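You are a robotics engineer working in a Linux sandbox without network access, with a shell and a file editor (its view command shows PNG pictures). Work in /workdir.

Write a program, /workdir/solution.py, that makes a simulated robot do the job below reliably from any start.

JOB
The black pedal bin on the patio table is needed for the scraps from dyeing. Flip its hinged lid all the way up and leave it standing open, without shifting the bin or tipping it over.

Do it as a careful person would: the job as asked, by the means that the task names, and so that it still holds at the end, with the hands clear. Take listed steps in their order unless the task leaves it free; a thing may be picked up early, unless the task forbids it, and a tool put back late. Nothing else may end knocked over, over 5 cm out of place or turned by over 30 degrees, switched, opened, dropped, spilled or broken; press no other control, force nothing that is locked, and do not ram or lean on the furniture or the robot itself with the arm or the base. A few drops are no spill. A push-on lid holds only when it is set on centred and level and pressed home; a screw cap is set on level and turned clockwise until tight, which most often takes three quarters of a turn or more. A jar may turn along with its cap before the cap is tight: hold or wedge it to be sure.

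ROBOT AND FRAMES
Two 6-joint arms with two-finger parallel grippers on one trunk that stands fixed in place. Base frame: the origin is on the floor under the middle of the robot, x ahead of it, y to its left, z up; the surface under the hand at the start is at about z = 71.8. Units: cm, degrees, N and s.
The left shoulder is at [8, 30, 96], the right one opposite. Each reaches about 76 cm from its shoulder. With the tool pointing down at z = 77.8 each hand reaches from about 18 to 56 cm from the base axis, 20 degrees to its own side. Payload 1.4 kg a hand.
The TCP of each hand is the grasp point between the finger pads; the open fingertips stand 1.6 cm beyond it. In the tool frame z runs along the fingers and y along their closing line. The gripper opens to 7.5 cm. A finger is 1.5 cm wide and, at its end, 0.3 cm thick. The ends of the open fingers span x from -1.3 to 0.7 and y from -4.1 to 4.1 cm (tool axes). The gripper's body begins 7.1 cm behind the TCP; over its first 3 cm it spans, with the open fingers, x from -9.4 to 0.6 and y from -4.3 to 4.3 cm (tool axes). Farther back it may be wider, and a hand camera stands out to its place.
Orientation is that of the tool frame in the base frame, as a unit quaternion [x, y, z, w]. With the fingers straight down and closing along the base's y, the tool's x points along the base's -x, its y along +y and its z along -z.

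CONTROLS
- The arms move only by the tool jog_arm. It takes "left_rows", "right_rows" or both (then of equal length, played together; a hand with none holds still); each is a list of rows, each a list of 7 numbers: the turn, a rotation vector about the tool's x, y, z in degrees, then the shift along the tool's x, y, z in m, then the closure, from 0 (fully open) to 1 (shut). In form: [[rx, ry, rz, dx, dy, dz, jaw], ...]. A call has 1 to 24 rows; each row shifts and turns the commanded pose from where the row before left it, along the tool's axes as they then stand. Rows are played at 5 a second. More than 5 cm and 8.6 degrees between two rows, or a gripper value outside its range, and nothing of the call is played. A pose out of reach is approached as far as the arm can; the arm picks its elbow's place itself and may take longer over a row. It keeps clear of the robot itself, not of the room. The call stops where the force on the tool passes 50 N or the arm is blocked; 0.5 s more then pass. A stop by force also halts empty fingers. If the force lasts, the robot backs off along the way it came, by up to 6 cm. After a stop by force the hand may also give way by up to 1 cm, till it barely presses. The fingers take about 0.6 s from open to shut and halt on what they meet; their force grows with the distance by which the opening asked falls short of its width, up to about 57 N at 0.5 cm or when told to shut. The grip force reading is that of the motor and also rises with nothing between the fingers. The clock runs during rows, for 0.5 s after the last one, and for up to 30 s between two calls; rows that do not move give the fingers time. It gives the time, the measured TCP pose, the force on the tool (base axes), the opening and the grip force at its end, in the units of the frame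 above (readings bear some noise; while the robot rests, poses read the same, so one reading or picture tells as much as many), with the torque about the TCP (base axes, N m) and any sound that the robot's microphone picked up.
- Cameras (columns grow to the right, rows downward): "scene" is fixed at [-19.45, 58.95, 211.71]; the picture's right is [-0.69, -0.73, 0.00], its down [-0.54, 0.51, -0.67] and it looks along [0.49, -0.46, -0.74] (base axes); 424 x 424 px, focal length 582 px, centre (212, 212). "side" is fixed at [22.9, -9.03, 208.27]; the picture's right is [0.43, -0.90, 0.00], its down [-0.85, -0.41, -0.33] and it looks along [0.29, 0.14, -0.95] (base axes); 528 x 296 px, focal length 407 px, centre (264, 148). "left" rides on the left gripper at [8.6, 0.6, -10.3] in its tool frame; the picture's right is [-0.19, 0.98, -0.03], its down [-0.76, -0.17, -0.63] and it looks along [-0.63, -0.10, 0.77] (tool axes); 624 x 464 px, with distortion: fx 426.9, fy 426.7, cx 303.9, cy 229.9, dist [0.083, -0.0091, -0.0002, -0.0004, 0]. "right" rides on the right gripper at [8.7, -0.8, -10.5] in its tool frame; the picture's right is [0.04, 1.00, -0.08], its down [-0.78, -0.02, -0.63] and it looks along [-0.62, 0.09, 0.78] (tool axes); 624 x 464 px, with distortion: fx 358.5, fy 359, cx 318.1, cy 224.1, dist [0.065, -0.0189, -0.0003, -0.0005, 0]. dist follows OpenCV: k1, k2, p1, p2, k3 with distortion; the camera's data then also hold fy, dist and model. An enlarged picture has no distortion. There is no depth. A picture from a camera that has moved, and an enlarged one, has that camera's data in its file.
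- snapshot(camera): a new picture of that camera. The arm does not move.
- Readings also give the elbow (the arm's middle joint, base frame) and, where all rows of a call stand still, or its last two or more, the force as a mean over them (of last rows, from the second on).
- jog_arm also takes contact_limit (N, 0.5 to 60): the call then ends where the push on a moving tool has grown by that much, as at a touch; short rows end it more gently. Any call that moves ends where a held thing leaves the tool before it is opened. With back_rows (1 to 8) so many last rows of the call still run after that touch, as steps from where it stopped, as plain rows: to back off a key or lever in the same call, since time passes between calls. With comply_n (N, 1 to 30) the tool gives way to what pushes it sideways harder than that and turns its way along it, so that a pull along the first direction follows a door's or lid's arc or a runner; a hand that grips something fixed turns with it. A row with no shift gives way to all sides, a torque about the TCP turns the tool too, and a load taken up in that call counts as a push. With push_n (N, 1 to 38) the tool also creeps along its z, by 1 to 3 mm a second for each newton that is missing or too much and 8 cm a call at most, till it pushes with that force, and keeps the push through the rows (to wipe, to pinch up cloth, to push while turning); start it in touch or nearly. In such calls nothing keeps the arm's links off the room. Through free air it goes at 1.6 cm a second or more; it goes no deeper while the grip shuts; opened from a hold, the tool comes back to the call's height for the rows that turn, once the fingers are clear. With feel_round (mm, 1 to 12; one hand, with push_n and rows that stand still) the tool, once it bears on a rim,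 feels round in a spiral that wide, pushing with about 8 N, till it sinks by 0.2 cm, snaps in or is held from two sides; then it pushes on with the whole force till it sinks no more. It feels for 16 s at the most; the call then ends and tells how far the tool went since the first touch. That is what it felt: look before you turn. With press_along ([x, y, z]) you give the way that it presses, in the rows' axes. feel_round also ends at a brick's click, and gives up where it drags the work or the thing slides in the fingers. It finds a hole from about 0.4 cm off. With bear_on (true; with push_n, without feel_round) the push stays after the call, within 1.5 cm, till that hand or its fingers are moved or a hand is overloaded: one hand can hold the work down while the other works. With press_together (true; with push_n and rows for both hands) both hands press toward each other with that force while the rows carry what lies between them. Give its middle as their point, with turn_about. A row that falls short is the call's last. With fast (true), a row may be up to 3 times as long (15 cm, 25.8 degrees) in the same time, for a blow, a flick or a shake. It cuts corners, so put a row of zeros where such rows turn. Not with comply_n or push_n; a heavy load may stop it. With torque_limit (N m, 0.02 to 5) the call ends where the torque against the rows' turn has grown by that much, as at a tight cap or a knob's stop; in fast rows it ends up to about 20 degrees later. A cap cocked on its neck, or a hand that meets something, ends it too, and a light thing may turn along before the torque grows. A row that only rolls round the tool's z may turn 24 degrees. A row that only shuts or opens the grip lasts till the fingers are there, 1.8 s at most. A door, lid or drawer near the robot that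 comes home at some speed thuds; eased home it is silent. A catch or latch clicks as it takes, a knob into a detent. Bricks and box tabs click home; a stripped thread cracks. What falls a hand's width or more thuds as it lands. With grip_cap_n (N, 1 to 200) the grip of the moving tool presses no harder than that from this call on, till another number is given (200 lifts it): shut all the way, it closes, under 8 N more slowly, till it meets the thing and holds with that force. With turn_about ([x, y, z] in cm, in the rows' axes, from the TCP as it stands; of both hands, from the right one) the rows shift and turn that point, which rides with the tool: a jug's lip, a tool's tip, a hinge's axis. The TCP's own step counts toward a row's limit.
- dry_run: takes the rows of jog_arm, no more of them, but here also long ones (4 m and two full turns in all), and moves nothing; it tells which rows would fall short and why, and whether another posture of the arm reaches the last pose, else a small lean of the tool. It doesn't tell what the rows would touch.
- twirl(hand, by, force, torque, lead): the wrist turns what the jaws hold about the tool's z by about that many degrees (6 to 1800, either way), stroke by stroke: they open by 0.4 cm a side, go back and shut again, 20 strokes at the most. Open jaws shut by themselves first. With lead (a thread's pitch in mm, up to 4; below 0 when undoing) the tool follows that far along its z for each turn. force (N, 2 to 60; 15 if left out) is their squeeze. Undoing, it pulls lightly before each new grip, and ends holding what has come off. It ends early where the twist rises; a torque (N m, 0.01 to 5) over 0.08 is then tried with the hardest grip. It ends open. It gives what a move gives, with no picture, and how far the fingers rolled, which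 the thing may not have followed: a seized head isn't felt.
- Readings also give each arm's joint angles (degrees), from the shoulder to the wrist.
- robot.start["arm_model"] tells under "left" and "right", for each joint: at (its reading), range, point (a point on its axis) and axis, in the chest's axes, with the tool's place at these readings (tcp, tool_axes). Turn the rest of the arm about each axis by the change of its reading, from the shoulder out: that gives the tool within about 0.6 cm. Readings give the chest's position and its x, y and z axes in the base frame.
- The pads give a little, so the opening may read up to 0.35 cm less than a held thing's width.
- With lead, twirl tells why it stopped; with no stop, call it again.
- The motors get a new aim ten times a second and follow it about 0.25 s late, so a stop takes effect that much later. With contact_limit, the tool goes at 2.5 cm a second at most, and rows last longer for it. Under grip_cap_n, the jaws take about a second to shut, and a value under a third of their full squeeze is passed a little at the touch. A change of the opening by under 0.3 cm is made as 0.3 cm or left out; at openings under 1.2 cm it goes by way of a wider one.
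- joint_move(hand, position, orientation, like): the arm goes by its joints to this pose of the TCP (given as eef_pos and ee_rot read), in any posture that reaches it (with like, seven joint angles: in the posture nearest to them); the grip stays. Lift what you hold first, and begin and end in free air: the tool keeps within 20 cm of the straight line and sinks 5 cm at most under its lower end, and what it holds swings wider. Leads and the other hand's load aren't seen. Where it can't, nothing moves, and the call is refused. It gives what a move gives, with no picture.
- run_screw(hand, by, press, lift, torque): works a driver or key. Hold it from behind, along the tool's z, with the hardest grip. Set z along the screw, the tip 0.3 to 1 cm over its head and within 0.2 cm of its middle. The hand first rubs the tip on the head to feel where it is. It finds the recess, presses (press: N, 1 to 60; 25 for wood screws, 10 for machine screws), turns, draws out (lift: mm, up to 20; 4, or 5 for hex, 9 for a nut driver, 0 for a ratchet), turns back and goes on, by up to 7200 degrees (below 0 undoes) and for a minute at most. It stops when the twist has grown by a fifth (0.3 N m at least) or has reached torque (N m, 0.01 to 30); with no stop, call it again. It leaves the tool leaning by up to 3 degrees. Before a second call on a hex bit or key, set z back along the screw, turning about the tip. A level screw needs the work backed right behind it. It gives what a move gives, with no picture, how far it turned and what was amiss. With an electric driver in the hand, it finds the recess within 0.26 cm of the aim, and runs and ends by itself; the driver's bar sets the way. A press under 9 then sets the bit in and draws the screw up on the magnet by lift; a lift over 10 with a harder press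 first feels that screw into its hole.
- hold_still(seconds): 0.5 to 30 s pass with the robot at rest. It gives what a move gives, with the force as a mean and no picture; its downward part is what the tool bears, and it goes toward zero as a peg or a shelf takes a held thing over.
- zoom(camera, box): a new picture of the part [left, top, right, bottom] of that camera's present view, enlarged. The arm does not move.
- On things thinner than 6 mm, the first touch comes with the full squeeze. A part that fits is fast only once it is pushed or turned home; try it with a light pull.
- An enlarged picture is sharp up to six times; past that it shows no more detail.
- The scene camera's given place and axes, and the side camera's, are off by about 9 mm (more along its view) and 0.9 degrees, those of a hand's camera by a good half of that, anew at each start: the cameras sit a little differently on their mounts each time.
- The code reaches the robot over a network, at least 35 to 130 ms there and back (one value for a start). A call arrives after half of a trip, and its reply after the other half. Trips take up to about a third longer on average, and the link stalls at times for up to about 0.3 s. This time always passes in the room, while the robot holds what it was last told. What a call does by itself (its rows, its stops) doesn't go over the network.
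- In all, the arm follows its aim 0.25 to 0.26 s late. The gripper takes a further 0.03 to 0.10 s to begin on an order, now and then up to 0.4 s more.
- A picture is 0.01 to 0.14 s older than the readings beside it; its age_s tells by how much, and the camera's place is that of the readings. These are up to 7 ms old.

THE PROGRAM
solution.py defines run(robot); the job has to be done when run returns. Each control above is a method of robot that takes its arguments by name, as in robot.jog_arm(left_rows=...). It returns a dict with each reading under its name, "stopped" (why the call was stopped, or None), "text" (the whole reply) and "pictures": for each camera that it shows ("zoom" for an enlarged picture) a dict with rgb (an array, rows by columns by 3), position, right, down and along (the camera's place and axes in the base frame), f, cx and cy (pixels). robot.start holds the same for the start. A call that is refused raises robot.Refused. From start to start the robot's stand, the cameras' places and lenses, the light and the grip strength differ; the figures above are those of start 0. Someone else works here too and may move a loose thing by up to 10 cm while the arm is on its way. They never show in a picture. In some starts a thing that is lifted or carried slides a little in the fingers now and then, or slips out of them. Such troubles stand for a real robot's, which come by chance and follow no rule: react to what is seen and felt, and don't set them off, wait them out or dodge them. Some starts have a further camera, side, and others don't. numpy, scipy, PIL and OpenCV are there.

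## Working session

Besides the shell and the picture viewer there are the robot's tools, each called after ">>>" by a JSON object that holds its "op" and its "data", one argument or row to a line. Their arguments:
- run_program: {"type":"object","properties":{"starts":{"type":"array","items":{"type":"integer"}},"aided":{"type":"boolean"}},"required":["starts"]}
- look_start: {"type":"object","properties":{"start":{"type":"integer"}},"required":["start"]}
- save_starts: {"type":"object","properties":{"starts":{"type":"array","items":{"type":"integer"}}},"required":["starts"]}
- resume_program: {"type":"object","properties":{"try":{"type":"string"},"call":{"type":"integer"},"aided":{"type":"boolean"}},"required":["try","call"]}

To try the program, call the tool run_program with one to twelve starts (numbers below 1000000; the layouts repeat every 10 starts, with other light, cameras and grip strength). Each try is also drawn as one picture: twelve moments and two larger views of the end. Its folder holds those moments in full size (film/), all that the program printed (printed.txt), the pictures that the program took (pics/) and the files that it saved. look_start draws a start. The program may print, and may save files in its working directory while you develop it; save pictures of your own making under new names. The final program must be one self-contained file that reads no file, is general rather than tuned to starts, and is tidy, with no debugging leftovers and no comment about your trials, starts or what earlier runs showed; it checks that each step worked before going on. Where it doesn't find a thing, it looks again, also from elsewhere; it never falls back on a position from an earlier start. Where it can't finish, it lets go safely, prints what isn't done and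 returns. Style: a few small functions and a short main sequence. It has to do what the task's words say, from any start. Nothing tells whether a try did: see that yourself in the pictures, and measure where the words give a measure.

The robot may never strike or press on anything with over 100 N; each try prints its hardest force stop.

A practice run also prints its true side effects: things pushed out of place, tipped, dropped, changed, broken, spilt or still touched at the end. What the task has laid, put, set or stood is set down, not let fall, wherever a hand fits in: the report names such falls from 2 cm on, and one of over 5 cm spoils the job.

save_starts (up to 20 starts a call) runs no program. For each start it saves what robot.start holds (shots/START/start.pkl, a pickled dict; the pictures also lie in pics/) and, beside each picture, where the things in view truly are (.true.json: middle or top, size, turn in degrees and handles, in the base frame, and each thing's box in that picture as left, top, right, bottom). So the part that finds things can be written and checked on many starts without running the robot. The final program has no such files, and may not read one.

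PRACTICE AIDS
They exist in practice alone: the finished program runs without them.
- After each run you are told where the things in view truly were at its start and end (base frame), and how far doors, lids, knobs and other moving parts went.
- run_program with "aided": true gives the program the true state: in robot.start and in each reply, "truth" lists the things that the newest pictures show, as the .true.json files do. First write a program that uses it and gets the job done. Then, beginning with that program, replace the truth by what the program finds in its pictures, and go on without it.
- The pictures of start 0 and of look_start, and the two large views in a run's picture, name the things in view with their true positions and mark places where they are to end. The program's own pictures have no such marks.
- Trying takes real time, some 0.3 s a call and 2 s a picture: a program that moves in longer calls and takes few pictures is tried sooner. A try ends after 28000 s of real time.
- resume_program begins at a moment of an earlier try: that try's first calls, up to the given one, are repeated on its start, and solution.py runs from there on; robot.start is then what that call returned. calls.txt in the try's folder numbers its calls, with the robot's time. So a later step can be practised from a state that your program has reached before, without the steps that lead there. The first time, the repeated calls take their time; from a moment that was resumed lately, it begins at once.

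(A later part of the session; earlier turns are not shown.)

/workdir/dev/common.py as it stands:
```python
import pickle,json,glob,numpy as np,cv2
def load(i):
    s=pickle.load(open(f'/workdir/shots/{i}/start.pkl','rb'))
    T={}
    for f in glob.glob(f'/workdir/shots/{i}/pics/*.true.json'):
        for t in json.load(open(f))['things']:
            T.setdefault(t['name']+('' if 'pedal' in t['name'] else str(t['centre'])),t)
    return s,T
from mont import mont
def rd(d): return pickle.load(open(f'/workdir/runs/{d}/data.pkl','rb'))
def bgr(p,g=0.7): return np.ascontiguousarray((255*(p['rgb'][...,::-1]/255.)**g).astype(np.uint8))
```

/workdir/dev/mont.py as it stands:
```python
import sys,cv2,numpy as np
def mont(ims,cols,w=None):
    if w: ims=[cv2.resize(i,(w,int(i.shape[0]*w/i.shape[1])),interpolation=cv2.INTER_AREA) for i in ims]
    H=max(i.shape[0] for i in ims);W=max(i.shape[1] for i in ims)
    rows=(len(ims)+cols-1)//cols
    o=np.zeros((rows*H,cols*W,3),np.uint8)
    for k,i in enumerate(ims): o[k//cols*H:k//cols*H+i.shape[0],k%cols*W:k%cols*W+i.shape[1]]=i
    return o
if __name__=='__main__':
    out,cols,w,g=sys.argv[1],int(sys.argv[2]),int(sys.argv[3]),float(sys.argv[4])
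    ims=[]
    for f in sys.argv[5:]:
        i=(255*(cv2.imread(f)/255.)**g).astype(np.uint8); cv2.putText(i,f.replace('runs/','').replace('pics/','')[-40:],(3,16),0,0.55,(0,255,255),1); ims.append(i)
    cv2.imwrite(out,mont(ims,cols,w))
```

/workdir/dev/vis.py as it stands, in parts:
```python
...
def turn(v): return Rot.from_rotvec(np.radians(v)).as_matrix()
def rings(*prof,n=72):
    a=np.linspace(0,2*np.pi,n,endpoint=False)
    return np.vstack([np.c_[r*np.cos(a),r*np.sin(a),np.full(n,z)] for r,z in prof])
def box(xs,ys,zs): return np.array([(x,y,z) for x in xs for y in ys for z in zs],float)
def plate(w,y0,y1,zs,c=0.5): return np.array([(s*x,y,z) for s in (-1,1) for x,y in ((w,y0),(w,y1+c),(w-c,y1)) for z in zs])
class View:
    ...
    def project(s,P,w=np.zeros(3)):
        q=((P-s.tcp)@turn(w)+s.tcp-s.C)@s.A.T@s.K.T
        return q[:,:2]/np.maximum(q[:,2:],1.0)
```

>>> {"op": "run_program", "data": {
  "starts": [10,11,12,13,14,15,16,17,18,19],
  "aided": true
}}

```text
start 10: the program ran to its end; ended at 28 s after 24 calls; force stops 0; side effects: bin lid was not taken as far as it goes; picture: runs/006_start10/film.png
truly, at the start (base frame, cm): pedal bin lid middle [55.2, 7.5, 108.1], turned to -0.0 degrees (shut 0.0, open 94.0); yellow nozzle cap middle [47.0, 44.8, 83.4], turned -81.0 degrees; large white rubber band middle [36.0, 39.0, 71.9], its own corners [[33.6, 41.3, 71.9], [35.9, 36.0, 71.9], [38.9, 37.0, 71.9], [35.9, 42.1, 71.9]], 100% lying open; yellow dye bottle middle [47.0, 44.8, 77.3], turned -81.0 degrees; purple nozzle cap middle [49.1, 51.7, 83.4], turned 25.0 degrees; purple dye bottle middle [49.1, 51.7, 77.3], turned 25.0 degrees; large white rubber band middle [42.4, 50.4, 71.9], its own corners [[41.9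, 53.5, 71.9], [39.2, 49.1, 71.9], [42.4, 47.3, 71.9], [46.0, 51.5, 71.9]], 100% lying open; pedal bin middle [55.2, 7.6, 89.0], turned -1.0 degrees; pedal middle [54.9, -7.4, 75.7], turned to -0.0 degrees (shut 0.0, open 6.0); funnel middle [39.3, 62.3, 78.0], turned 25.0 degrees; white nozzle cap middle [56.9, 62.1, 83.4], turned -127.0 degrees; empty squeeze bottle middle [56.9, 62.1, 77.3], turned -127.0 degrees; torn card hang tab middle [75.2, -42.5, 72.7], its own corners [[72.8, -38.6, 72.3], [71.6, -44.3, 72.3], [78.0, -47.9, 72.0], [79.5, -40.4, 72.0]], 100% lying open
truly, at the end (base frame, cm): pedal bin lid middle [55.3, 7.5, 108.1], turned to -0.0 degrees (shut 0.0, open 94.0); pedal middle [55.1, -7.4, 75.7], turned to -0.0 degrees (shut 0.0, open 6.0); pedal bin middle [55.3, 7.6, 89.0], turned -1.0 degrees; purple nozzle cap middle [49.1, 51.7, 83.4], turned 25.0 degrees; large white rubber band middle [36.0, 39.0, 71.9], its own corners [[33.6, 41.3, 71.9], [35.9, 36.0, 71.9], [38.9, 37.0, 71.9], [35.9, 42.1, 71.9]], 100% lying open; purple dye bottle middle [49.1, 51.7, 77.3], turned 25.0 degrees
truly, parts that move: pedal bin lid turns from 0 (shut) to 94 (open) degrees: -0 at the start, -0 to -0 on the way, -0 at the end; pedal turns from 0 (shut) to 6 (open) degrees: -0 at the start, -0 to -0 on the way, -0 at the end

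start 11: the program ran to its end; ended at 27 s after 24 calls; force stops 0; side effects: bin lid was not taken as far as it goes; picture: runs/006_start11/film.png
truly, at the start (base frame, cm): pedal bin lid middle [50.2, 3.2, 107.7], turned to -0.0 degrees (shut 0.0, open 94.0); yellow nozzle cap middle [40.5, 40.1, 83.0], turned -79.0 degrees; yellow dye bottle middle [40.5, 40.1, 76.8], turned -79.0 degrees; large white rubber band middle [29.8, 34.0, 71.4], its own corners [[27.2, 36.1, 71.4], [29.8, 30.9, 71.4], [32.7, 32.0, 71.4], [29.6, 37.0, 71.4]], 100% lying open; purple nozzle cap middle [42.6, 49.5, 83.0], turned 12.0 degrees; purple dye bottle middle [42.6, 49.5, 76.8], turned 12.0 degrees; large white rubber band middle [35.6, 45.5, 71.4], its own corners [[35.0, 48.7, 71.4], [32.5, 44.1, 71.4], [35.8, 42.5, 71.4], [39.3, 46.8, 71.4]], 100% lying open; large white rubber band middle [27.3, 41.6, 71.4], its own corners [[24.8, 39.6, 71.4], [30.5, 40.4, 71.4], [29.0, 43.9, 71.4], [24.9, 43.3, 71.4]], 100% lying open; pedal middle [50.5, -11.7, 75.2], turned to -0.0 degrees (shut 0.0, open 6.0); funnel middle [32.9, 55.7, 77.6], turned -3.0 degrees; pedal bin middle [50.2, 3.3, 88.6], turned 1.0 degrees; white nozzle cap middle [48.0, 59.4, 83.0], turned -57.0 degrees; empty squeeze bottle middle [48.0, 59.4, 76.8], turned -57.0 degrees
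truly, at the end (base frame, cm): pedal bin lid middle [50.2, 3.2, 107.7], turned to -0.0 degrees (shut 0.0, open 94.0); pedal middle [50.6, -11.7, 75.2], turned to -0.0 degrees (shut 0.0, open 6.0); pedal bin middle [50.2, 3.3, 88.6], turned 1.0 degrees; yellow nozzle cap middle [40.5, 40.1, 83.0], turned -79.0 degrees; purple nozzle cap middle [42.6, 49.5, 83.0], turned 12.0 degrees; yellow dye bottle middle [40.5, 40.1, 76.8], turned -79.0 degrees; large white rubber band middle [29.8, 34.0, 71.4], its own corners [[27.2, 36.1, 71.4], [29.8, 30.9, 71.4], [32.7, 32.0, 71.4], [29.6, 37.0, 71.4]], 100% lying open; large white rubber band middle [27.3, 41.6, 71.4], its own corners [[24.8, 39.6, 71.4], [30.5, 40.4, 71.4], [29.0, 43.9, 71.4], [24.9, 43.3, 71.4]], 100% lying open; purple dye bottle middle [42.6, 49.5, 76.8], turned 12.0 degrees; large white rubber band middle [35.6, 45.5, 71.4], its own corners [[35.0, 48.7, 71.4], [32.5, 44.1, 71.4], [35.8, 42.5, 71.4], [39.3, 46.8, 71.4]], 100% lying open; funnel middle [32.9, 55.7, 77.6], turned -3.0 degrees; white nozzle cap middle [48.0, 59.4, 83.0], turned -57.0 degrees
truly, parts that move: pedal bin lid turns from 0 (shut) to 94 (open) degrees: -0 at the start, -0 to -0 on the way, -0 at the end; pedal turns from 0 (shut) to 6 (open) degrees: -0 at the start, -0 to -0 on the way, -0 at the end

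start 12: the program ran to its end; ended at 28 s after 24 calls; force stops 0; side effects: bin lid was not taken as far as it goes; picture: runs/006_start12/film.png
truly, at the start (base frame, cm): pedal bin lid middle [53.9, 3.1, 108.9], turned to -0.0 degrees (shut 0.0, open 94.0); yellow nozzle cap middle [49.4, 41.0, 84.3], turned -87.0 degrees; large white rubber band middle [37.8, 36.4, 72.7], its own corners [[35.6, 38.8, 72.7], [37.5, 33.3, 72.7], [40.5, 34.0, 72.7], [38.1, 39.4, 72.7]], 100% lying open; yellow dye bottle middle [49.4, 41.0, 78.1], turned -87.0 degrees; large white rubber band middle [36.5, 44.3, 72.7], its own corners [[33.7, 42.6, 72.7], [39.5, 42.6, 72.7], [38.5, 46.3, 72.7], [34.3, 46.3, 72.7]], 100% lying open; large white rubber band middle [45.3, 47.0, 72.7], its own corners [[45.1, 50.2, 72.7], [42.0, 46.1, 72.7], [45.0, 44.0, 72.7], [49.0, 47.8, 72.7]], 100% lying open; purple nozzle cap middle [59.3, 43.7, 84.3], turned 29.0 degrees; pedal middle [52.1, -11.7, 76.5], turned to -0.0 degrees (shut 0.0, open 6.0); purple dye bottle middle [59.3, 43.7, 78.1], turned 29.0 degrees; funnel middle [41.9, 59.0, 78.9], turned 3.0 degrees; pedal bin middle [53.9, 3.2, 89.9], turned -7.0 degrees; white nozzle cap middle [61.2, 58.6, 84.3], turned -66.0 degrees; empty squeeze bottle middle [61.2, 58.6, 78.1], turned -66.0 degrees; torn card hang tab middle [68.8, -48.6, 73.6], its own corners [[66.8, -44.5, 73.1], [65.1, -50.1, 73.1], [71.1, -54.3, 72.9], [73.3, -47.0, 72.9]], 100% lying open; pink nozzle cap middle [78.6, -50.6, 84.3], turned -97.0 degrees
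truly, at the end (base frame, cm): pedal bin lid middle [54.1, 3.2, 108.9], turned to -0.0 degrees (shut 0.0, open 94.0); pedal middle [52.5, -11.6, 76.5], turned to -0.0 degrees (shut 0.0, open 6.0); pedal bin middle [54.1, 3.3, 89.9], turned -6.0 degrees; large white rubber band middle [37.8, 36.4, 72.7], its own corners [[35.6, 38.8, 72.7], [37.5, 33.3, 72.7], [40.5, 34.0, 72.7], [38.1, 39.4, 72.7]], 100% lying open; large white rubber band middle [36.5, 44.3, 72.7], its own corners [[33.7, 42.6, 72.7], [39.5, 42.6, 72.7], [38.5, 46.3, 72.7], [34.3, 46.3, 72.7]], 100% lying open; purple nozzle cap middle [59.3, 43.7, 84.3], turned 29.0 degrees
truly, parts that move: pedal bin lid turns from 0 (shut) to 94 (open) degrees: -0 at the start, -0 to -0 on the way, -0 at the end; pedal turns from 0 (shut) to 6 (open) degrees: -0 at the start, -0 to -0 on the way, -0 at the end

start 13: the program ran to its end; ended at 28 s after 24 calls; force stops 0; side effects: bin lid was not taken as far as it goes; picture: runs/006_start13/film.png
truly, at the start (base frame, cm): pedal bin lid middle [54.5, 5.2, 108.5], turned to -0.0 degrees (shut 0.0, open 94.0); yellow nozzle cap middle [42.8, 41.6, 83.8], turned -76.0 degrees; yellow dye bottle middle [42.8, 41.6, 77.7], turned -76.0 degrees; large white rubber band middle [32.4, 34.8, 72.3], its own corners [[29.7, 36.8, 72.3], [32.6, 31.8, 72.3], [35.4, 33.0, 72.3], [32.0, 37.9, 72.3]], 100% lying open; large white rubber band middle [29.5, 42.3, 72.3], its own corners [[27.1, 40.2, 72.3], [32.8, 41.3, 72.3], [31.1, 44.8, 72.3], [27.0, 43.9, 72.3]], 100% lying open; purple nozzle cap middle [48.9, 50.8, 83.8], turned -7.0 degrees; large white rubber band middle [37.6, 46.7, 72.3], its own corners [[36.8, 49.8, 72.3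], [34.6, 45.1, 72.3], [38.0, 43.7, 72.3], [41.2, 48.2, 72.3]], 100% lying open; purple dye bottle middle [48.9, 50.8, 77.7], turned -7.0 degrees; pedal middle [55.6, -9.6, 76.1], turned to -0.0 degrees (shut 0.0, open 6.0); pedal bin middle [54.5, 5.3, 89.4], turned 4.0 degrees; white nozzle cap middle [49.7, 58.5, 83.8], turned -28.0 degrees; funnel middle [33.6, 57.5, 78.4], turned 6.0 degrees; empty squeeze bottle middle [49.7, 58.5, 77.7], turned -28.0 degrees; torn card hang tab middle [79.1, -42.6, 73.2], its own corners [[76.3, -39.0, 72.7], [75.7, -44.8, 72.7], [82.4, -47.7, 72.4], [83.2, -40.2, 72.4]], 100% lying open
truly, at the end (base frame, cm): pedal bin lid middle [54.5, 5.2, 108.5], turned to -0.0 degrees (shut 0.0, open 94.0); pedal middle [55.6, -9.6, 76.1], turned to -0.0 degrees (shut 0.0, open 6.0); pedal bin middle [54.5, 5.3, 89.4], turned 4.0 degrees; yellow nozzle cap middle [42.8, 41.6, 83.8], turned -76.0 degrees; yellow dye bottle middle [42.8, 41.6, 77.7], turned -76.0 degrees; large white rubber band middle [32.4, 34.8, 72.3], its own corners [[29.7, 36.8, 72.3], [32.6, 31.8, 72.3], [35.4, 33.0, 72.3], [32.0, 37.9, 72.3]], 100% lying open; purple nozzle cap middle [48.9, 50.8, 83.8], turned -7.0 degrees; large white rubber band middle [29.5, 42.3, 72.3], its own corners [[27.1, 40.2, 72.3], [32.8, 41.3, 72.3], [31.1, 44.8, 72.3], [27.0, 43.9, 72.3]], 100% lying open; large white rubber band middle [37.6, 46.7, 72.3], its own corners [[36.8, 49.8, 72.3], [34.6, 45.1, 72.3], [38.0, 43.7, 72.3], [41.2, 48.2, 72.3]], 100% lying open; funnel middle [33.6, 57.5, 78.4], turned 6.0 degrees; white nozzle cap middle [49.7, 58.5, 83.8], turned -28.0 degrees; purple dye bottle middle [48.9, 50.8, 77.7], turned -7.0 degrees
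truly, parts that move: pedal bin lid turns from 0 (shut) to 94 (open) degrees: -0 at the start, -0 to -0 on the way, -0 at the end; pedal turns from 0 (shut) to 6 (open) degrees: -0 at the start, -0 to -0 on the way, -0 at the end

start 14: the program ran to its end; ended at 28 s after 24 calls; force stops 0; side effects: bin lid was not taken as far as it goes; picture: runs/006_start14/film.png
truly, at the start (base frame, cm): pedal bin lid middle [57.3, 9.2, 109.1], turned to -0.0 degrees (shut 0.0, open 94.0); yellow nozzle cap middle [47.5, 46.1, 84.4], turned -79.0 degrees; large white rubber band middle [36.7, 39.9, 72.8], its own corners [[34.2, 42.0, 72.8], [36.8, 36.8, 72.8], [39.7, 38.0, 72.8], [36.5, 42.9, 72.8]], 100% lying open; yellow dye bottle middle [47.5, 46.1, 78.2], turned -79.0 degrees; large white rubber band middle [34.3, 47.5, 72.8], its own corners [[31.7, 45.5, 72.8], [37.5, 46.3, 72.8], [36.0, 49.9, 72.8], [31.8, 49.2, 72.8]], 100% lying open; purple nozzle cap middle [53.2, 50.7, 84.4], turned -16.0 degrees; large white rubber band middle [42.6, 51.5, 72.8], its own corners [[41.9, 54.6, 72.8], [39.4, 50.1, 72.8], [42.8, 48.4, 72.8], [46.2, 52.8, 72.8]], 100% lying open; purple dye bottle middle [53.2, 50.7, 78.2], turned -16.0 degrees; pedal bin middle [57.3, 9.3, 90.0], turned 1.0 degrees; pedal middle [57.6, -5.7, 76.6], turned to -0.0 degrees (shut 0.0, open 6.0); white nozzle cap middle [53.9, 59.5, 84.4], turned -45.0 degrees; empty squeeze bottle middle [53.9, 59.5, 78.2], turned -45.0 degrees; funnel middle [38.9, 63.9, 79.0], turned 28.0 degrees; torn card hang tab middle [79.3, -39.9, 73.7], its own corners [[76.7, -36.2, 73.2], [75.8, -41.9, 73.2], [82.4, -45.2, 73.0], [83.5, -37.7, 73.0]], 100% lying open
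truly, at the end (base frame, cm): pedal bin lid middle [57.5, 9.5, 109.1], turned to -0.0 degrees (shut 0.0, open 94.0); pedal middle [58.0, -5.4, 76.6], turned to -0.0 degrees (shut 0.0, open 6.0); pedal bin middle [57.5, 9.6, 90.0], turned 2.0 degrees; large white rubber band middle [36.7, 39.9, 72.8], its own corners [[34.2, 42.0, 72.8], [36.8, 36.8, 72.8], [39.7, 38.0, 72.8], [36.5, 42.9, 72.8]], 100% lying open; purple nozzle cap middle [53.2, 50.7, 84.4], turned -16.0 degrees; large white rubber band middle [34.3, 47.5, 72.8], its own corners [[31.7, 45.5, 72.8], [37.5, 46.3, 72.8], [36.0, 49.9, 72.8], [31.8, 49.2, 72.8]], 100% lying open
truly, parts that move: pedal bin lid turns from 0 (shut) to 94 (open) degrees: -0 at the start, -0 to -0 on the way, -0 at the end; pedal turns from 0 (shut) to 6 (open) degrees: -0 at the start, -0 to -0 on the way, -0 at the end

start 15: the program ran to its end; ended at 28 s after 24 calls; force stops 0; side effects: bin lid was not taken as far as it goes; picture: runs/006_start15/film.png
truly, at the start (base frame, cm): pedal bin lid middle [59.4, 9.0, 109.0], turned to -0.0 degrees (shut 0.0, open 94.0); large white rubber band middle [39.7, 40.3, 72.7], its own corners [[37.3, 42.5, 72.7], [39.7, 37.2, 72.7], [42.6, 38.2, 72.7], [39.6, 43.3, 72.7]], 100% lying open; yellow nozzle cap middle [50.7, 46.1, 84.3], turned -80.0 degrees; yellow dye bottle middle [50.7, 46.1, 78.1], turned -80.0 degrees; large white rubber band middle [37.5, 48.0, 72.7], its own corners [[34.9, 46.0, 72.7], [40.7, 46.7, 72.7], [39.3, 50.2, 72.7], [35.1, 49.7, 72.7]], 100% lying open; large white rubber band middle [45.9, 51.7, 72.7], its own corners [[45.4, 54.8, 72.7], [42.8, 50.4, 72.7], [46.0, 48.6, 72.7], [49.6, 52.8, 72.7]],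 100% lying open; pedal bin middle [59.4, 9.1, 89.9], turned 0.0 degrees; purple nozzle cap middle [60.4, 51.5, 84.3], turned 21.0 degrees; purple dye bottle middle [60.4, 51.5, 78.1], turned 21.0 degrees; pedal middle [59.3, -5.9, 76.5], turned to -0.0 degrees (shut 0.0, open 6.0); funnel middle [41.3, 63.2, 78.9], turned 10.0 degrees; white nozzle cap middle [53.4, 62.8, 84.3], turned -130.0 degrees; empty squeeze bottle middle [53.4, 62.8, 78.1], turned -130.0 degrees; torn card hang tab middle [80.0, -40.8, 73.6], its own corners [[77.5, -36.9, 73.1], [76.4, -42.6, 73.1], [82.9, -46.1, 72.9], [84.3, -38.6, 72.9]], 100% lying open
truly, at the end (base frame, cm): pedal bin lid middle [59.8, 9.0, 109.0], turned to -0.0 degrees (shut 0.0, open 94.0); pedal middle [60.2, -5.9, 76.5], turned to -0.0 degrees (shut 0.0, open 6.0); pedal bin middle [59.8, 9.1, 89.9], turned 1.0 degrees; yellow nozzle cap middle [50.7, 46.1, 84.3], turned -80.0 degrees; yellow dye bottle middle [50.7, 46.1, 78.1], turned -80.0 degrees
truly, parts that move: pedal bin lid turns from 0 (shut) to 94 (open) degrees: -0 at the start, -0 to -0 on the way, -0 at the end; pedal turns from 0 (shut) to 6 (open) degrees: -0 at the start, -0 to -0 on the way, -0 at the end

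start 16: the program ran to its end; ended at 28 s after 24 calls; force stops 0; side effects: bin lid was not taken as far as it goes; picture: runs/006_start16/film.png
truly, at the start (base frame, cm): pedal bin lid middle [58.5, 11.8, 107.8], turned to -0.0 degrees (shut 0.0, open 94.0); yellow nozzle cap middle [45.8, 47.7, 83.1], turned -74.0 degrees; large white rubber band middle [35.6, 40.7, 71.6], its own corners [[32.9, 42.6, 71.6], [35.9, 37.6, 71.6], [38.7, 39.0, 71.6], [35.1, 43.7, 71.6]], 100% lying open; yellow dye bottle middle [45.8, 47.7, 76.9], turned -74.0 degrees; large white rubber band middle [32.5, 48.1, 71.6], its own corners [[30.1, 45.9, 71.6], [35.8, 47.2, 71.6], [34.0, 50.6, 71.6], [29.9, 49.6, 71.6]], 100% lying open; purple nozzle cap middle [51.2, 53.6, 83.1], turned 21.0 degrees; pedal bin middle [58.5, 11.9, 88.7], turned 6.0 degrees; large white rubber band middle [40.5, 52.7, 71.6], its own corners [[39.6, 55.8, 71.6], [37.5, 51.1, 71.6], [40.9, 49.7, 71.6], [44.0, 54.3, 71.6]], 100% lying open; purple dye bottle middle [51.2, 53.6, 76.9], turned 21.0 degrees; pedal middle [60.1, -3.1, 75.4], turned to -0.0 degrees (shut 0.0, open 6.0); funnel middle [34.6, 63.7, 77.7], turned 16.0 degrees; white nozzle cap middle [45.5, 68.1, 83.1], turned -137.0 degrees; empty squeeze bottle middle [45.5, 68.1, 76.9], turned -137.0 degrees
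truly, at the end (base frame, cm): pedal bin lid middle [58.7, 11.8, 107.8], turned to -0.0 degrees (shut 0.0, open 94.0); pedal middle [60.4, -3.0, 75.4], turned to -0.0 degrees (shut 0.0, open 6.0); pedal bin middle [58.7, 11.9, 88.7], turned 7.0 degrees; yellow nozzle cap middle [45.8, 47.7, 83.1], turned -74.0 degrees; yellow dye bottle middle [45.8, 47.7, 76.9], turned -74.0 degrees; purple nozzle cap middle [51.2, 53.6, 83.1], turned 21.0 degrees
truly, parts that move: pedal bin lid turns from 0 (shut) to 94 (open) degrees: -0 at the start, -0 to -0 on the way, -0 at the end; pedal turns from 0 (shut) to 6 (open) degrees: -0 at the start, -0 to -0 on the way, -0 at the end

start 17: the program ran to its end; ended at 29 s after 24 calls; force stops 0; side effects: bin lid was not taken as far as it goes; picture: runs/006_start17/film.png
truly, at the start (base frame, cm): pedal bin lid middle [50.7, 10.9, 108.4], turned to -0.0 degrees (shut 0.0, open 94.0); yellow nozzle cap middle [40.4, 47.7, 83.7], turned -78.0 degrees; yellow dye bottle middle [40.4, 47.7, 77.5], turned -78.0 degrees; large white rubber band middle [29.7, 41.4, 72.1], its own corners [[27.1, 43.5, 72.1], [29.8, 38.3, 72.1], [32.7, 39.5, 72.1], [29.5, 44.4, 72.1]], 100% lying open; pedal bin middle [50.7, 11.0, 89.3], turned 2.0 degrees; purple nozzle cap middle [50.8, 54.9, 83.7], turned -4.0 degrees; large white rubber band middle [35.4, 53.0, 72.1], its own corners [[34.7, 56.2, 72.1], [32.3, 51.6, 72.1], [35.6, 50.0, 72.1], [39.0, 54.4, 72.1]], 100% lying open; purple dye bottle middle [50.8, 54.9, 77.5], turned -4.0 degrees; pedal middle [51.2, -3.9, 75.9], turned to -0.0 degrees (shut 0.0, open 6.0); funnel middle [30.3, 64.4, 78.3], turned 12.0 degrees; white nozzle cap middle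 [41.0, 67.9, 83.7], turned -86.0 degrees; torn card hang tab middle [73.4, -37.8, 73.0], its own corners [[70.7, -34.1, 72.5], [69.9, -39.9, 72.5], [76.5, -43.1, 72.3], [77.6, -35.5, 72.3]], 100% lying open; empty squeeze bottle middle [41.0, 67.9, 77.5], turned -86.0 degrees; pink nozzle cap middle [83.3, -38.2, 83.7], turned -88.0 degrees
truly, at the end (base frame, cm): pedal bin lid middle [50.9, 11.0, 108.4], turned to -0.0 degrees (shut 0.0, open 94.0); pedal middle [51.7, -3.9, 75.9], turned to -0.0 degrees (shut 0.0, open 6.0); pedal bin middle [50.9, 11.1, 89.3], turned 3.0 degrees; yellow nozzle cap middle [40.4, 47.7, 83.7], turned -78.0 degrees; yellow dye bottle middle [40.4, 47.7, 77.5], turned -78.0 degrees; large white rubber band middle [29.7, 41.4, 72.1], its own corners [[27.1, 43.5, 72.1], [29.8, 38.3, 72.1], [32.7, 39.5, 72.1], [29.5, 44.4, 72.1]], 100% lying open; purple nozzle cap middle [50.8, 54.9, 83.7], turned -4.0 degrees; large white rubber band middle [35.4, 53.0, 72.1], its own corners [[34.7, 56.2, 72.1], [32.3, 51.6, 72.1], [35.6, 50.0, 72.1], [39.0, 54.4, 72.1]], 100% lying open
truly, parts that move: pedal bin lid turns from 0 (shut) to 94 (open) degrees: -0 at the start, -0 to -0 on the way, -0 at the end; pedal turns from 0 (shut) to 6 (open) degrees: -0 at the start, -0 to -0 on the way, -0 at the end

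start 18: the program ran to its end; ended at 27 s after 24 calls; force stops 0; side effects: bin lid was not taken as far as it goes; picture: runs/006_start18/film.png
truly, at the start (base frame, cm): pedal bin lid middle [50.3, 0.9, 108.7], turned to -0.0 degrees (shut 0.0, open 94.0); yellow nozzle cap middle [43.2, 38.4, 84.0], turned -83.0 degrees; yellow dye bottle middle [43.2, 38.4, 77.8], turned -83.0 degrees; large white rubber band middle [32.1, 33.0, 72.5], its own corners [[29.7, 35.3, 72.5], [31.9, 29.9, 72.5], [34.9, 30.8, 72.5], [32.1, 36.0, 72.5]], 100% lying open; purple nozzle cap middle [46.4, 46.8, 84.0], turned 8.0 degrees; purple dye bottle middle [46.4, 46.8, 77.8], turned 8.0 degrees; large white rubber band middle [38.8, 44.1, 72.5], its own corners [[38.3, 47.3, 72.5], [35.5, 43.0, 72.5], [38.7, 41.1, 72.5], [42.5, 45.2, 72.5]], 100% lying open; pedal middle [49.6, -14.0, 76.3], turned to -0.0 degrees (shut 0.0, open 6.0); white nozzle cap middle [48.0, 53.6, 84.0], turned -48.0 degrees; empty squeeze bottle middle [48.0, 53.6, 77.8], turned -48.0 degrees; pedal bin middle [50.3, 1.0, 89.6], turned -3.0 degrees; torn card hang tab middle [68.8, -49.7, 73.3], its own corners [[66.5, -45.7, 72.9], [65.1, -51.4, 72.9], [71.5, -55.1, 72.6], [73.1, -47.7, 72.6]], 100% lying open; pink nozzle cap middle [78.7, -50.9, 84.0], turned -93.0 degrees
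truly, at the end (base frame, cm): pedal bin lid middle [50.5, 0.8, 108.7], turned to -0.0 degrees (shut 0.0, open 94.0); pedal middle [50.0, -14.0, 76.3], turned to -0.0 degrees (shut 0.0, open 6.0); yellow nozzle cap middle [43.2, 38.4, 84.0], turned -83.0 degrees; pedal bin middle [50.5, 0.9, 89.6], turned -2.0 degrees; purple nozzle cap middle [46.4, 46.8, 84.0], turned 8.0 degrees; yellow dye bottle middle [43.2, 38.4, 77.8], turned -83.0 degrees; large white rubber band middle [32.1, 33.0, 72.5], its own corners [[29.7, 35.3, 72.5], [31.9, 29.9, 72.5], [34.9, 30.8, 72.5], [32.1, 36.0, 72.5]], 100% lying open; large white rubber band middle [30.2, 40.8, 72.5], its own corners [[27.5, 38.9, 72.5], [33.3, 39.4, 72.5], [32.0, 43.0, 72.5], [27.9, 42.7, 72.5]], 100% lying open; white nozzle cap middle [48.0, 53.6, 84.0], turned -48.0 degrees; purple dye bottle middle [46.4, 46.8, 77.8], turned 8.0 degrees; large white rubber band middle [38.8, 44.1, 72.5], its own corners [[38.3, 47.3, 72.5], [35.5, 43.0, 72.5], [38.7, 41.1, 72.5], [42.5, 45.2, 72.5]], 100% lying open; funnel middle [37.3, 55.3, 78.6], turned 28.0 degrees; empty squeeze bottle middle [48.0, 53.6, 77.8], turned -48.0 degrees
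truly, parts that move: pedal bin lid turns from 0 (shut) to 94 (open) degrees: -0 at the start, -0 to -0 on the way, -0 at the end; pedal turns from 0 (shut) to 6 (open) degrees: -0 at the start, -0 to -0 on the way, -0 at the end

start 19: the program ran to its end; ended at 27 s after 24 calls; force stops 0; side effects: bin lid was not taken as far as it goes; picture: runs/006_start19/film.png
truly, at the start (base frame, cm): pedal bin lid middle [51.1, 6.3, 108.1], turned to -0.0 degrees (shut 0.0, open 94.0); yellow nozzle cap middle [43.8, 43.8, 83.5], turned -83.0 degrees; yellow dye bottle middle [43.8, 43.8, 77.3], turned -83.0 degrees; large white rubber band middle [32.7, 38.3, 71.9], its own corners [[30.3, 40.6, 71.9], [32.5, 35.2, 71.9], [35.5, 36.1, 71.9], [32.6, 41.3, 71.9]], 100% lying open; large white rubber band middle [39.3, 49.5, 71.9], its own corners [[38.8, 52.7, 71.9], [36.0, 48.3, 71.9], [39.2, 46.4, 71.9], [42.9, 50.5, 71.9]], 100% lying open; pedal middle [50.5, -8.6, 75.7], turned to -0.0 degrees (shut 0.0, open 6.0); pedal bin middle [51.1, 6.4, 89.0], turned -3.0 degrees; purple nozzle cap middle [53.7, 56.5, 83.5], turned -19.0 degrees; purple dye bottle middle [53.7, 56.5, 77.3], turned -19.0 degrees; funnel middle [37.4, 60.5, 78.0], turned -16.0 degrees; white nozzle cap middle [49.6, 62.1, 83.5], turned -102.0 degrees; empty squeeze bottle middle [49.6, 62.1, 77.3], turned -102.0 degrees; torn card hang tab middle [70.0, -44.1, 72.8], its own corners [[67.6, -40.2, 72.3], [66.3, -45.9, 72.3], [72.7, -49.6, 72.0], [74.3, -42.1, 72.0]], 100% lying open; pink nozzle cap middle [79.8, -45.3, 83.5], turned -93.0 degrees; pink dye bottle middle [79.9, -45.3, 77.3], turned -93.0 degrees
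truly, at the end (base frame, cm): pedal bin lid middle [51.5, 6.5, 108.1], turned to -0.0 degrees (shut 0.0, open 94.0); pedal middle [51.3, -8.4, 75.7], turned to -0.0 degrees (shut 0.0, open 6.0); pedal bin middle [51.5, 6.6, 89.0], turned -1.0 degrees; yellow nozzle cap middle [43.8, 43.8, 83.5], turned -83.0 degrees; yellow dye bottle middle [43.8, 43.8, 77.3], turned -83.0 degrees; large white rubber band middle [32.7, 38.3, 71.9], its own corners [[30.3, 40.6, 71.9], [32.5, 35.2, 71.9], [35.5, 36.1, 71.9], [32.6, 41.3, 71.9]], 100% lying open; large white rubber band middle [39.3, 49.5, 71.9], its own corners [[38.8, 52.7, 71.9], [36.0, 48.3, 71.9], [39.2, 46.4, 71.9], [42.9, 50.5, 71.9]], 100% lying open
truly, parts that move: pedal bin lid turns from 0 (shut) to 94 (open) degrees: -0 at the start, -0 to -0 on the way, -0 at the end; pedal turns from 0 (shut) to 6 (open) degrees: -0 at the start, -0 to -0 on the way, -0 at the end
```

```bash
cd /workdir/dev; cp ../solution.py aided2.py; cat > t3.py <<'E'
from common import *
from vis import *
def tips(v):
    """apex pixel of each open finger against a bright background"""
    g=cv2.GaussianBlur(v.rgb.mean(2),(0,0),.7); out=[]
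    for s in (-1,1):
        P=np.array([[.7,s*(v.gap/2+.15),1.6],[.7,s*(v.gap/2+.15),0]])@v.R.T+v.tcp
        a,b=v.project(P); d=(a-b)/np.linalg.norm(a-b)
        x0,y0=(a-45).astype(int); w=g[y0:y0+110,x0:x0+90]
        w=cv2.resize(w,None,fx=3,fy=3)
        lo,hi=np.percentile(w,[2,80]); m=w<(lo+hi)/2
        n,lab,st,_=cv2.connectedComponentsWithStats(m.astype(np.uint8)); m=lab==1+np.argmax(st[1:,4])
        q=(np.argwhere(m)[:,::-1]-1)/3+[x0,y0]; t=q@d
        c=q[t>t.max()-4].mean(0); c+=d*(t.max()-c@d)
        out.append((P[0],c))
    P=np.array([o[0] for o in out]);c=np.array([o[1] for o in out])
    r=least_squares(lambda m:(v.project(P-v.R@m)-c).ravel(),np.zeros(3))
    return r.x,r.fun
if __name__=='__main__':
  M=[]
  for d in ['005_start5','005_start7','005_start8']+[f'006_start{i}' for i in range(10,20)]:
    D=rd(d);k='sky';m,e=tips(View(D[k]['pic'],*D[k]['pose'],D[k]['gap']));M.append(m)
    print(d[4:],m,np.abs(e).max().round(1),D['touch'][:,1].round(1) if 'touch' in D else '')
  print(np.mean(M,0),np.std(M,0))
E
python3 t3.py
```

```text
start5 [ 0.01 -0.23  0.25] 0.9 
start7 [-0.25  0.12  0.79] 1.0 
start8 [ 0.09  0.24 -0.15] 0.1 
start10 [ 0.13 -0.3   0.03] 0.4 [26.8 26.5 26.1 25.8 25.5 25.2 24.9 24.6 24.5 24.5 24.5 24.4]
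start11 [-0.3   0.08  0.99] 0.5 [26.7 26.5 26.1 25.8 25.5 25.3 25.1 25.1 25.  25.  24.9 24.8]
start12 [ 0.57 -0.58 -0.49] 0.3 [26.7 26.4 26.1 25.8 25.5 25.1 24.9 24.5 24.4 24.4 24.4 24.3]
start13 [ 0.49 -0.39 -0.46] 1.6 [26.8 26.5 26.2 25.8 25.5 25.2 25.  24.9 24.8 24.7 24.6 24.6]
start14 [ 0.25 -0.26  0.1 ] 0.7 [26.7 26.5 26.2 25.9 25.6 25.3 25.1 24.7 24.7 24.6 24.5 24.3]
start15 [ 0.6   0.29 -0.23] 0.4 [26.7 26.4 26.1 25.9 25.5 25.2 25.2 25.2 25.2 25.2 25.1 25.1]
start16 [ 0.59  0.21 -0.86] 0.1 [26.7 26.4 26.1 25.9 25.5 25.3 25.  24.7 24.7 24.7 24.6 24.6]
start17 [-0.14 -0.18  0.16] 0.2 [26.7 26.5 26.2 25.9 25.7 25.2 24.9 24.7 24.7 24.7 24.6 24.6]
start18 [-0.43 -0.2   0.7 ] 1.1 [26.7 26.4 26.2 25.8 25.5 25.2 24.9 24.6 24.5 24.5 24.5 24.5]
start19 [ 0.67 -0.15 -0.69] 0.5 [26.8 26.4 26.1 25.8 25.5 25.3 25.  24.9 24.8 24.8 24.7 24.5]
[ 0.18 -0.1   0.01] [0.37 0.26 0.55]
```

```bash
cd /workdir/dev; cat > fit.py <<'E'
from common import *
from vis import *
from t3 import tips
SH=dict(rb=12.1,rc=12.45,zc=-1.8,z0=.6,z1=1.5,z2=2.1,z3=2.6,z4=3.05,tw=4,ty=14.8,tz0=0.05,tz1=.35,rl=12.5)
def parts(x,S=SH):
    # x: x y z yaw angle wx wy wz
    body=rings((S['rb'],-31),(S['rb'],S['zc']));collar=rings((S['rc'],S['zc']),(S['rc'],-.5))
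    lid=rings((S['rl'],-.4),(S['rl'],S['z0']),(12,S['z1']),(11,S['z2']),(9,S['z3']),(5,S['z4']),(1,3.2))
    tab=plate(S['tw'],-11.9,-S['ty'],(S['tz0'],S['tz1']))
    H=np.array([0,12.5,0]);L=turn([-x[4],0,0]);R=turn([0,0,x[3]])
    return [P@R.T+x[:3] for P in (body,collar,(lid-H)@L.T+H,(tab-H)@L.T+H)]
def prep(v):
    v.img=cv2.GaussianBlur(np.log(v.rgb.astype(np.float32)+15),(0,0),.8)
    m=(v.rgb.max(2)>0).astype(np.uint8); m=ndimage.binary_fill_holes(m).astype(np.uint8)
    for s in (-1,1):
        g=v.gap/2;F=np.vstack([box((-.8,.7),(g,g+.3),(1.6,)),box((-7,.7),(g,g+2.5),(-5,-7))])*[1,s,1]
        cv2.fillConvexPoly(m,cv2.convexHull(v.project(F@v.R.T+v.tcp).astype(np.int32)),0)
    m[int(v.project(np.array([[.7,0,-7.1]])@v.R.T+v.tcp)[0,1])-15:]=0
    v.free=cv2.erode(m,np.ones((11,11),np.uint8),borderValue=0).astype(np.float32)
    return v
def samp(img,q): return cv2.remap(img,q[...,0].astype(np.float32),q[...,1].astype(np.float32),cv2.INTER_LINEAR)
def outline(v,x,S=SH,step=4):
    Ps=parts(x,S);Q=[v.project(P,x[5:8]) for P in Ps];hs=[cv2.convexHull(q.astype(np.float32),returnPoints=False)[:,0] for q in Q]
    out=[];off=0
    for k,(q,h) in enumerate(zip(Q,hs)):
        i,j=h,np.roll(h,-1);e=q[j]-q[i];l=np.linalg.norm(e,axis=1);c=np.r_[0,np.cumsum(l)]
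        s=np.arange(0,c[-1],step/(2 if k==3 else 1));a=np.searchsorted(c,s,'right')-1;t=(s-c[a])/l[a]
        p=q[i[a]]+t[:,None]*e[a];n=np.c_[e[a,1],-e[a,0]]/l[a,None]
        free=v.free.copy()
        if k<3 or x[4]>5:
            for o in range(4):
                if o!=k: cv2.fillConvexPoly(free,Q[o][hs[o]].round().astype(np.int32),0)
        ok=samp(free,(p+1.5*n)[None])[0]>.5
        if k==0: ok&=np.abs(Ps[0][i[a],2]-Ps[0][j[a],2])>5
        if k==3 and x[4]<5: ok&=np.linalg.norm((Ps[3][i[a]]*(1-t[:,None])+Ps[3][j[a]]*t[:,None]-x[:3])[:,:2],axis=1)>12.7
        out.append(np.c_[i[a]+off,j[a]+off,t,p,n,np.full(len(t),k)][ok]);off+=len(q)
    return np.vstack(out)
def edges(v,o,reach):
    p,n=o[:,3:5],o[:,5:7];t=n[:,::-1]*[1,-1];s=np.arange(-reach-8,reach+2.)
    prof=np.mean([samp(v.img,p[:,None]+s[None,:,None]*n[:,None]+k*t[:,None]) for k in range(-4,5,2)],0)
    g=np.linalg.norm(np.gradient(prof,axis=1),axis=2);g=g/(g+.08)
    inner=np.mean([np.roll(g,k,1) for k in range(3,8)],0)
    sc=(g-inner*np.where(o[:,7]==3,0,.8)[:,None])
    w=(sc-.12*(s/reach)**2)[:,8:-1];b=w.argmax(1)+8;r=np.arange(len(b))
    b=np.minimum(b+(g[r,b+1]>g[r,b]),len(s)-2)
    A,B,C=g[r,b-1],g[r,b],g[r,b+1];d=np.clip(.5*(A-C)/np.minimum(A-2*B+C,-1e-4),-.5,.5)
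    return s[b]+d,np.clip(sc[r,b],0,1)
def resid(v,x,o,d,S=SH):
    V=np.vstack(parts(x,S));t=o[:,2:3];P=V[o[:,0].astype(int)]*(1-t)+V[o[:,1].astype(int)]*t
    return ((v.project(P,x[5:8])-o[:,3:5])*o[:,5:7]).sum(1)-d
def fit(v,x0,sig,reaches=(24,16,12,8,6,4,3,3),S=SH):
    x0=np.array(x0,float);sig=np.array(sig,float);u=np.zeros(len(x0))
    for R in reaches:
        o=outline(v,x0+u*sig,S);d,w=edges(v,o,R)
        def f(u):
            r=resid(v,x0+u*sig,o,d,S);c=R/4
            return np.r_[np.sqrt(w)*np.sign(r)*np.sqrt(np.log1p((r/c)**2)),u]
        u=least_squares(f,u,max_nfev=15).x
    x=x0+u*sig;r=resid(v,x,o,d,S)
    return x,o,d,w,r
def truex(i):
    L=load(i%10)[1]['pedal bin lid'];piv=np.array(L['pivot']);f=np.array(L['handles'][0])-piv;yaw=np.degrees(np.arctan2(f[0],-f[1]))
    return np.r_[piv-turn([0,0,yaw])@[0,12.5,0],yaw,0,0,0,0]
def show(v,x,o,d,w,S=SH,k=1):
    im=cv2.resize(bgr({'rgb':v.rgb},.6),None,fx=k,fy=k,interpolation=cv2.INTER_CUBIC)
    for p in outline(v,x,S)[:,3:5]: cv2.circle(im,tuple(((p+.5)*k).astype(int)),1,(0,255,255),-1)
    for p in o[:,3:5]+d[:,None]*o[:,5:7]: cv2.circle(im,tuple(((p+.5)*k).astype(int)),0,(0,0,255),-1)
    return im
def tabpos(x): return x[:3]+turn([0,0,x[3]])@[0,-13.6,0]
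if __name__=='__main__':
    ims=[];F=[]
    for i in range(10,20):
        D=rd(f'006_start{i}');m,_=tips(View(D['sky']['pic'],*D['sky']['pose'],D['sky']['gap']));x0=truex(i)
        for k in ('survey','mid','near'):
            v=prep(View(D[k]['pic'],*D[k]['pose'],D[k]['gap'],m))
            x,o,d,w,r=fit(v,x0,[3,3,2,8,0,3,3,.01]);F.append((v,x))
            print(i,k[:3],(x-x0)[[0,1,2,3,5,6]].round(1),'%.2f'%np.mean((np.abs(r)<1.2)&(w>.15)),end=' | ')
            if i in (12,15): ims.append(show(v,x,o,d,w))
        print()
    cv2.imwrite('m.png',mont(ims,3));pickle.dump(F,open('F.pkl','wb'))
E
time python3 fit.py
```

```text
10 sur [-0.1  0.7  1.7  0.1  5.1  3.6] 0.78 | 10 mid [-0.1  0.7  1.7  1.8  4.   4.8] 0.73 | 10 nea [-0.1 -0.8  0.9 -2.2 -0.5  5.4] 0.56 | 
11 sur [-0.2 -0.1  2.   0.6 -1.1  1.3] 0.85 | 11 mid [-1.  -1.6 -0.9 -2.7 -7.3  2.3] 0.59 | 11 nea [-0.9  1.1  2.7 -0.9 12.6 -4.1] 0.39 | 
12 sur [ 1.4  0.2  0.  -2.8 -0.9 -3.1] 0.81 | 12 mid [ 1.1  0.3  0.  -2.3 -0.4 -3.4] 0.68 | 12 nea [ 0.5  1.6 -0.7  0.7 -3.4 -3.5] 0.72 | 
13 sur [-0.8  0.8  2.1 -0.1  3.3  2.7] 0.73 | 13 mid [-1.1  0.3  2.   2.8  2.4  3.6] 0.68 | 13 nea [-0.  -1.8  1.4  1.3 -0.2 -1.2] 0.38 | 
14 sur [ 0.9  0.9  1.  -3.4  0.8 -0.1] 0.78 | 14 mid [ 0.1  0.3  1.4 -1.8  0.5  0.5] 0.69 | 14 nea [ 0.5 -1.5  0.7  1.7 -2.8 -0.3] 0.68 | 
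15 sur [ 0.6  0.9  0.6 -0.5 -2.3 -1.3] 0.77 | 15 mid [-0.3  0.   1.   2.1 -1.5 -1.6] 0.77 | 15 nea [-0.7 -0.8  0.6  4.6 -2.5 -1.7] 0.65 | 
16 sur [ 1.2  0.6  1.  -2.2  1.   1.2] 0.80 | 16 mid [0.1 0.5 1.4 0.1 0.2 1.9] 0.68 | 16 nea [-0.  -0.4  0.7  5.  -3.8  1.7] 0.64 | 
17 sur [-0.2  1.1  1.  -1.9  2.   1.6] 0.80 | 17 mid [-0.3  0.3  1.2  2.5  1.5  2. ] 0.79 | 17 nea [-0.2 -0.3  0.8 -1.4 -0.1  2.3] 0.70 | 
18 sur [ 1.9  0.1 -0.4 -3.2 -1.  -4.2] 0.84 | 18 mid [ 1.7  0.2 -0.4  0.6 -0.6 -4.6] 0.72 | 18 nea [ 1.4  0.8 -0.6 -3.2 -1.6 -4.7] 0.66 | 
19 sur [ 0.7 -0.2  1.4  0.1  0.5 -0.1] 0.82 | 19 mid [ 0.2 -0.1  1.3 -2.3 -0.4  0.5] 0.72 | 19 nea [ 1.5 -2.9  1.2 -1.7 -1.9 -4.3] 0.37 | 
real	0m12.075s
user	0m11.339s
sys	0m0.625s
```

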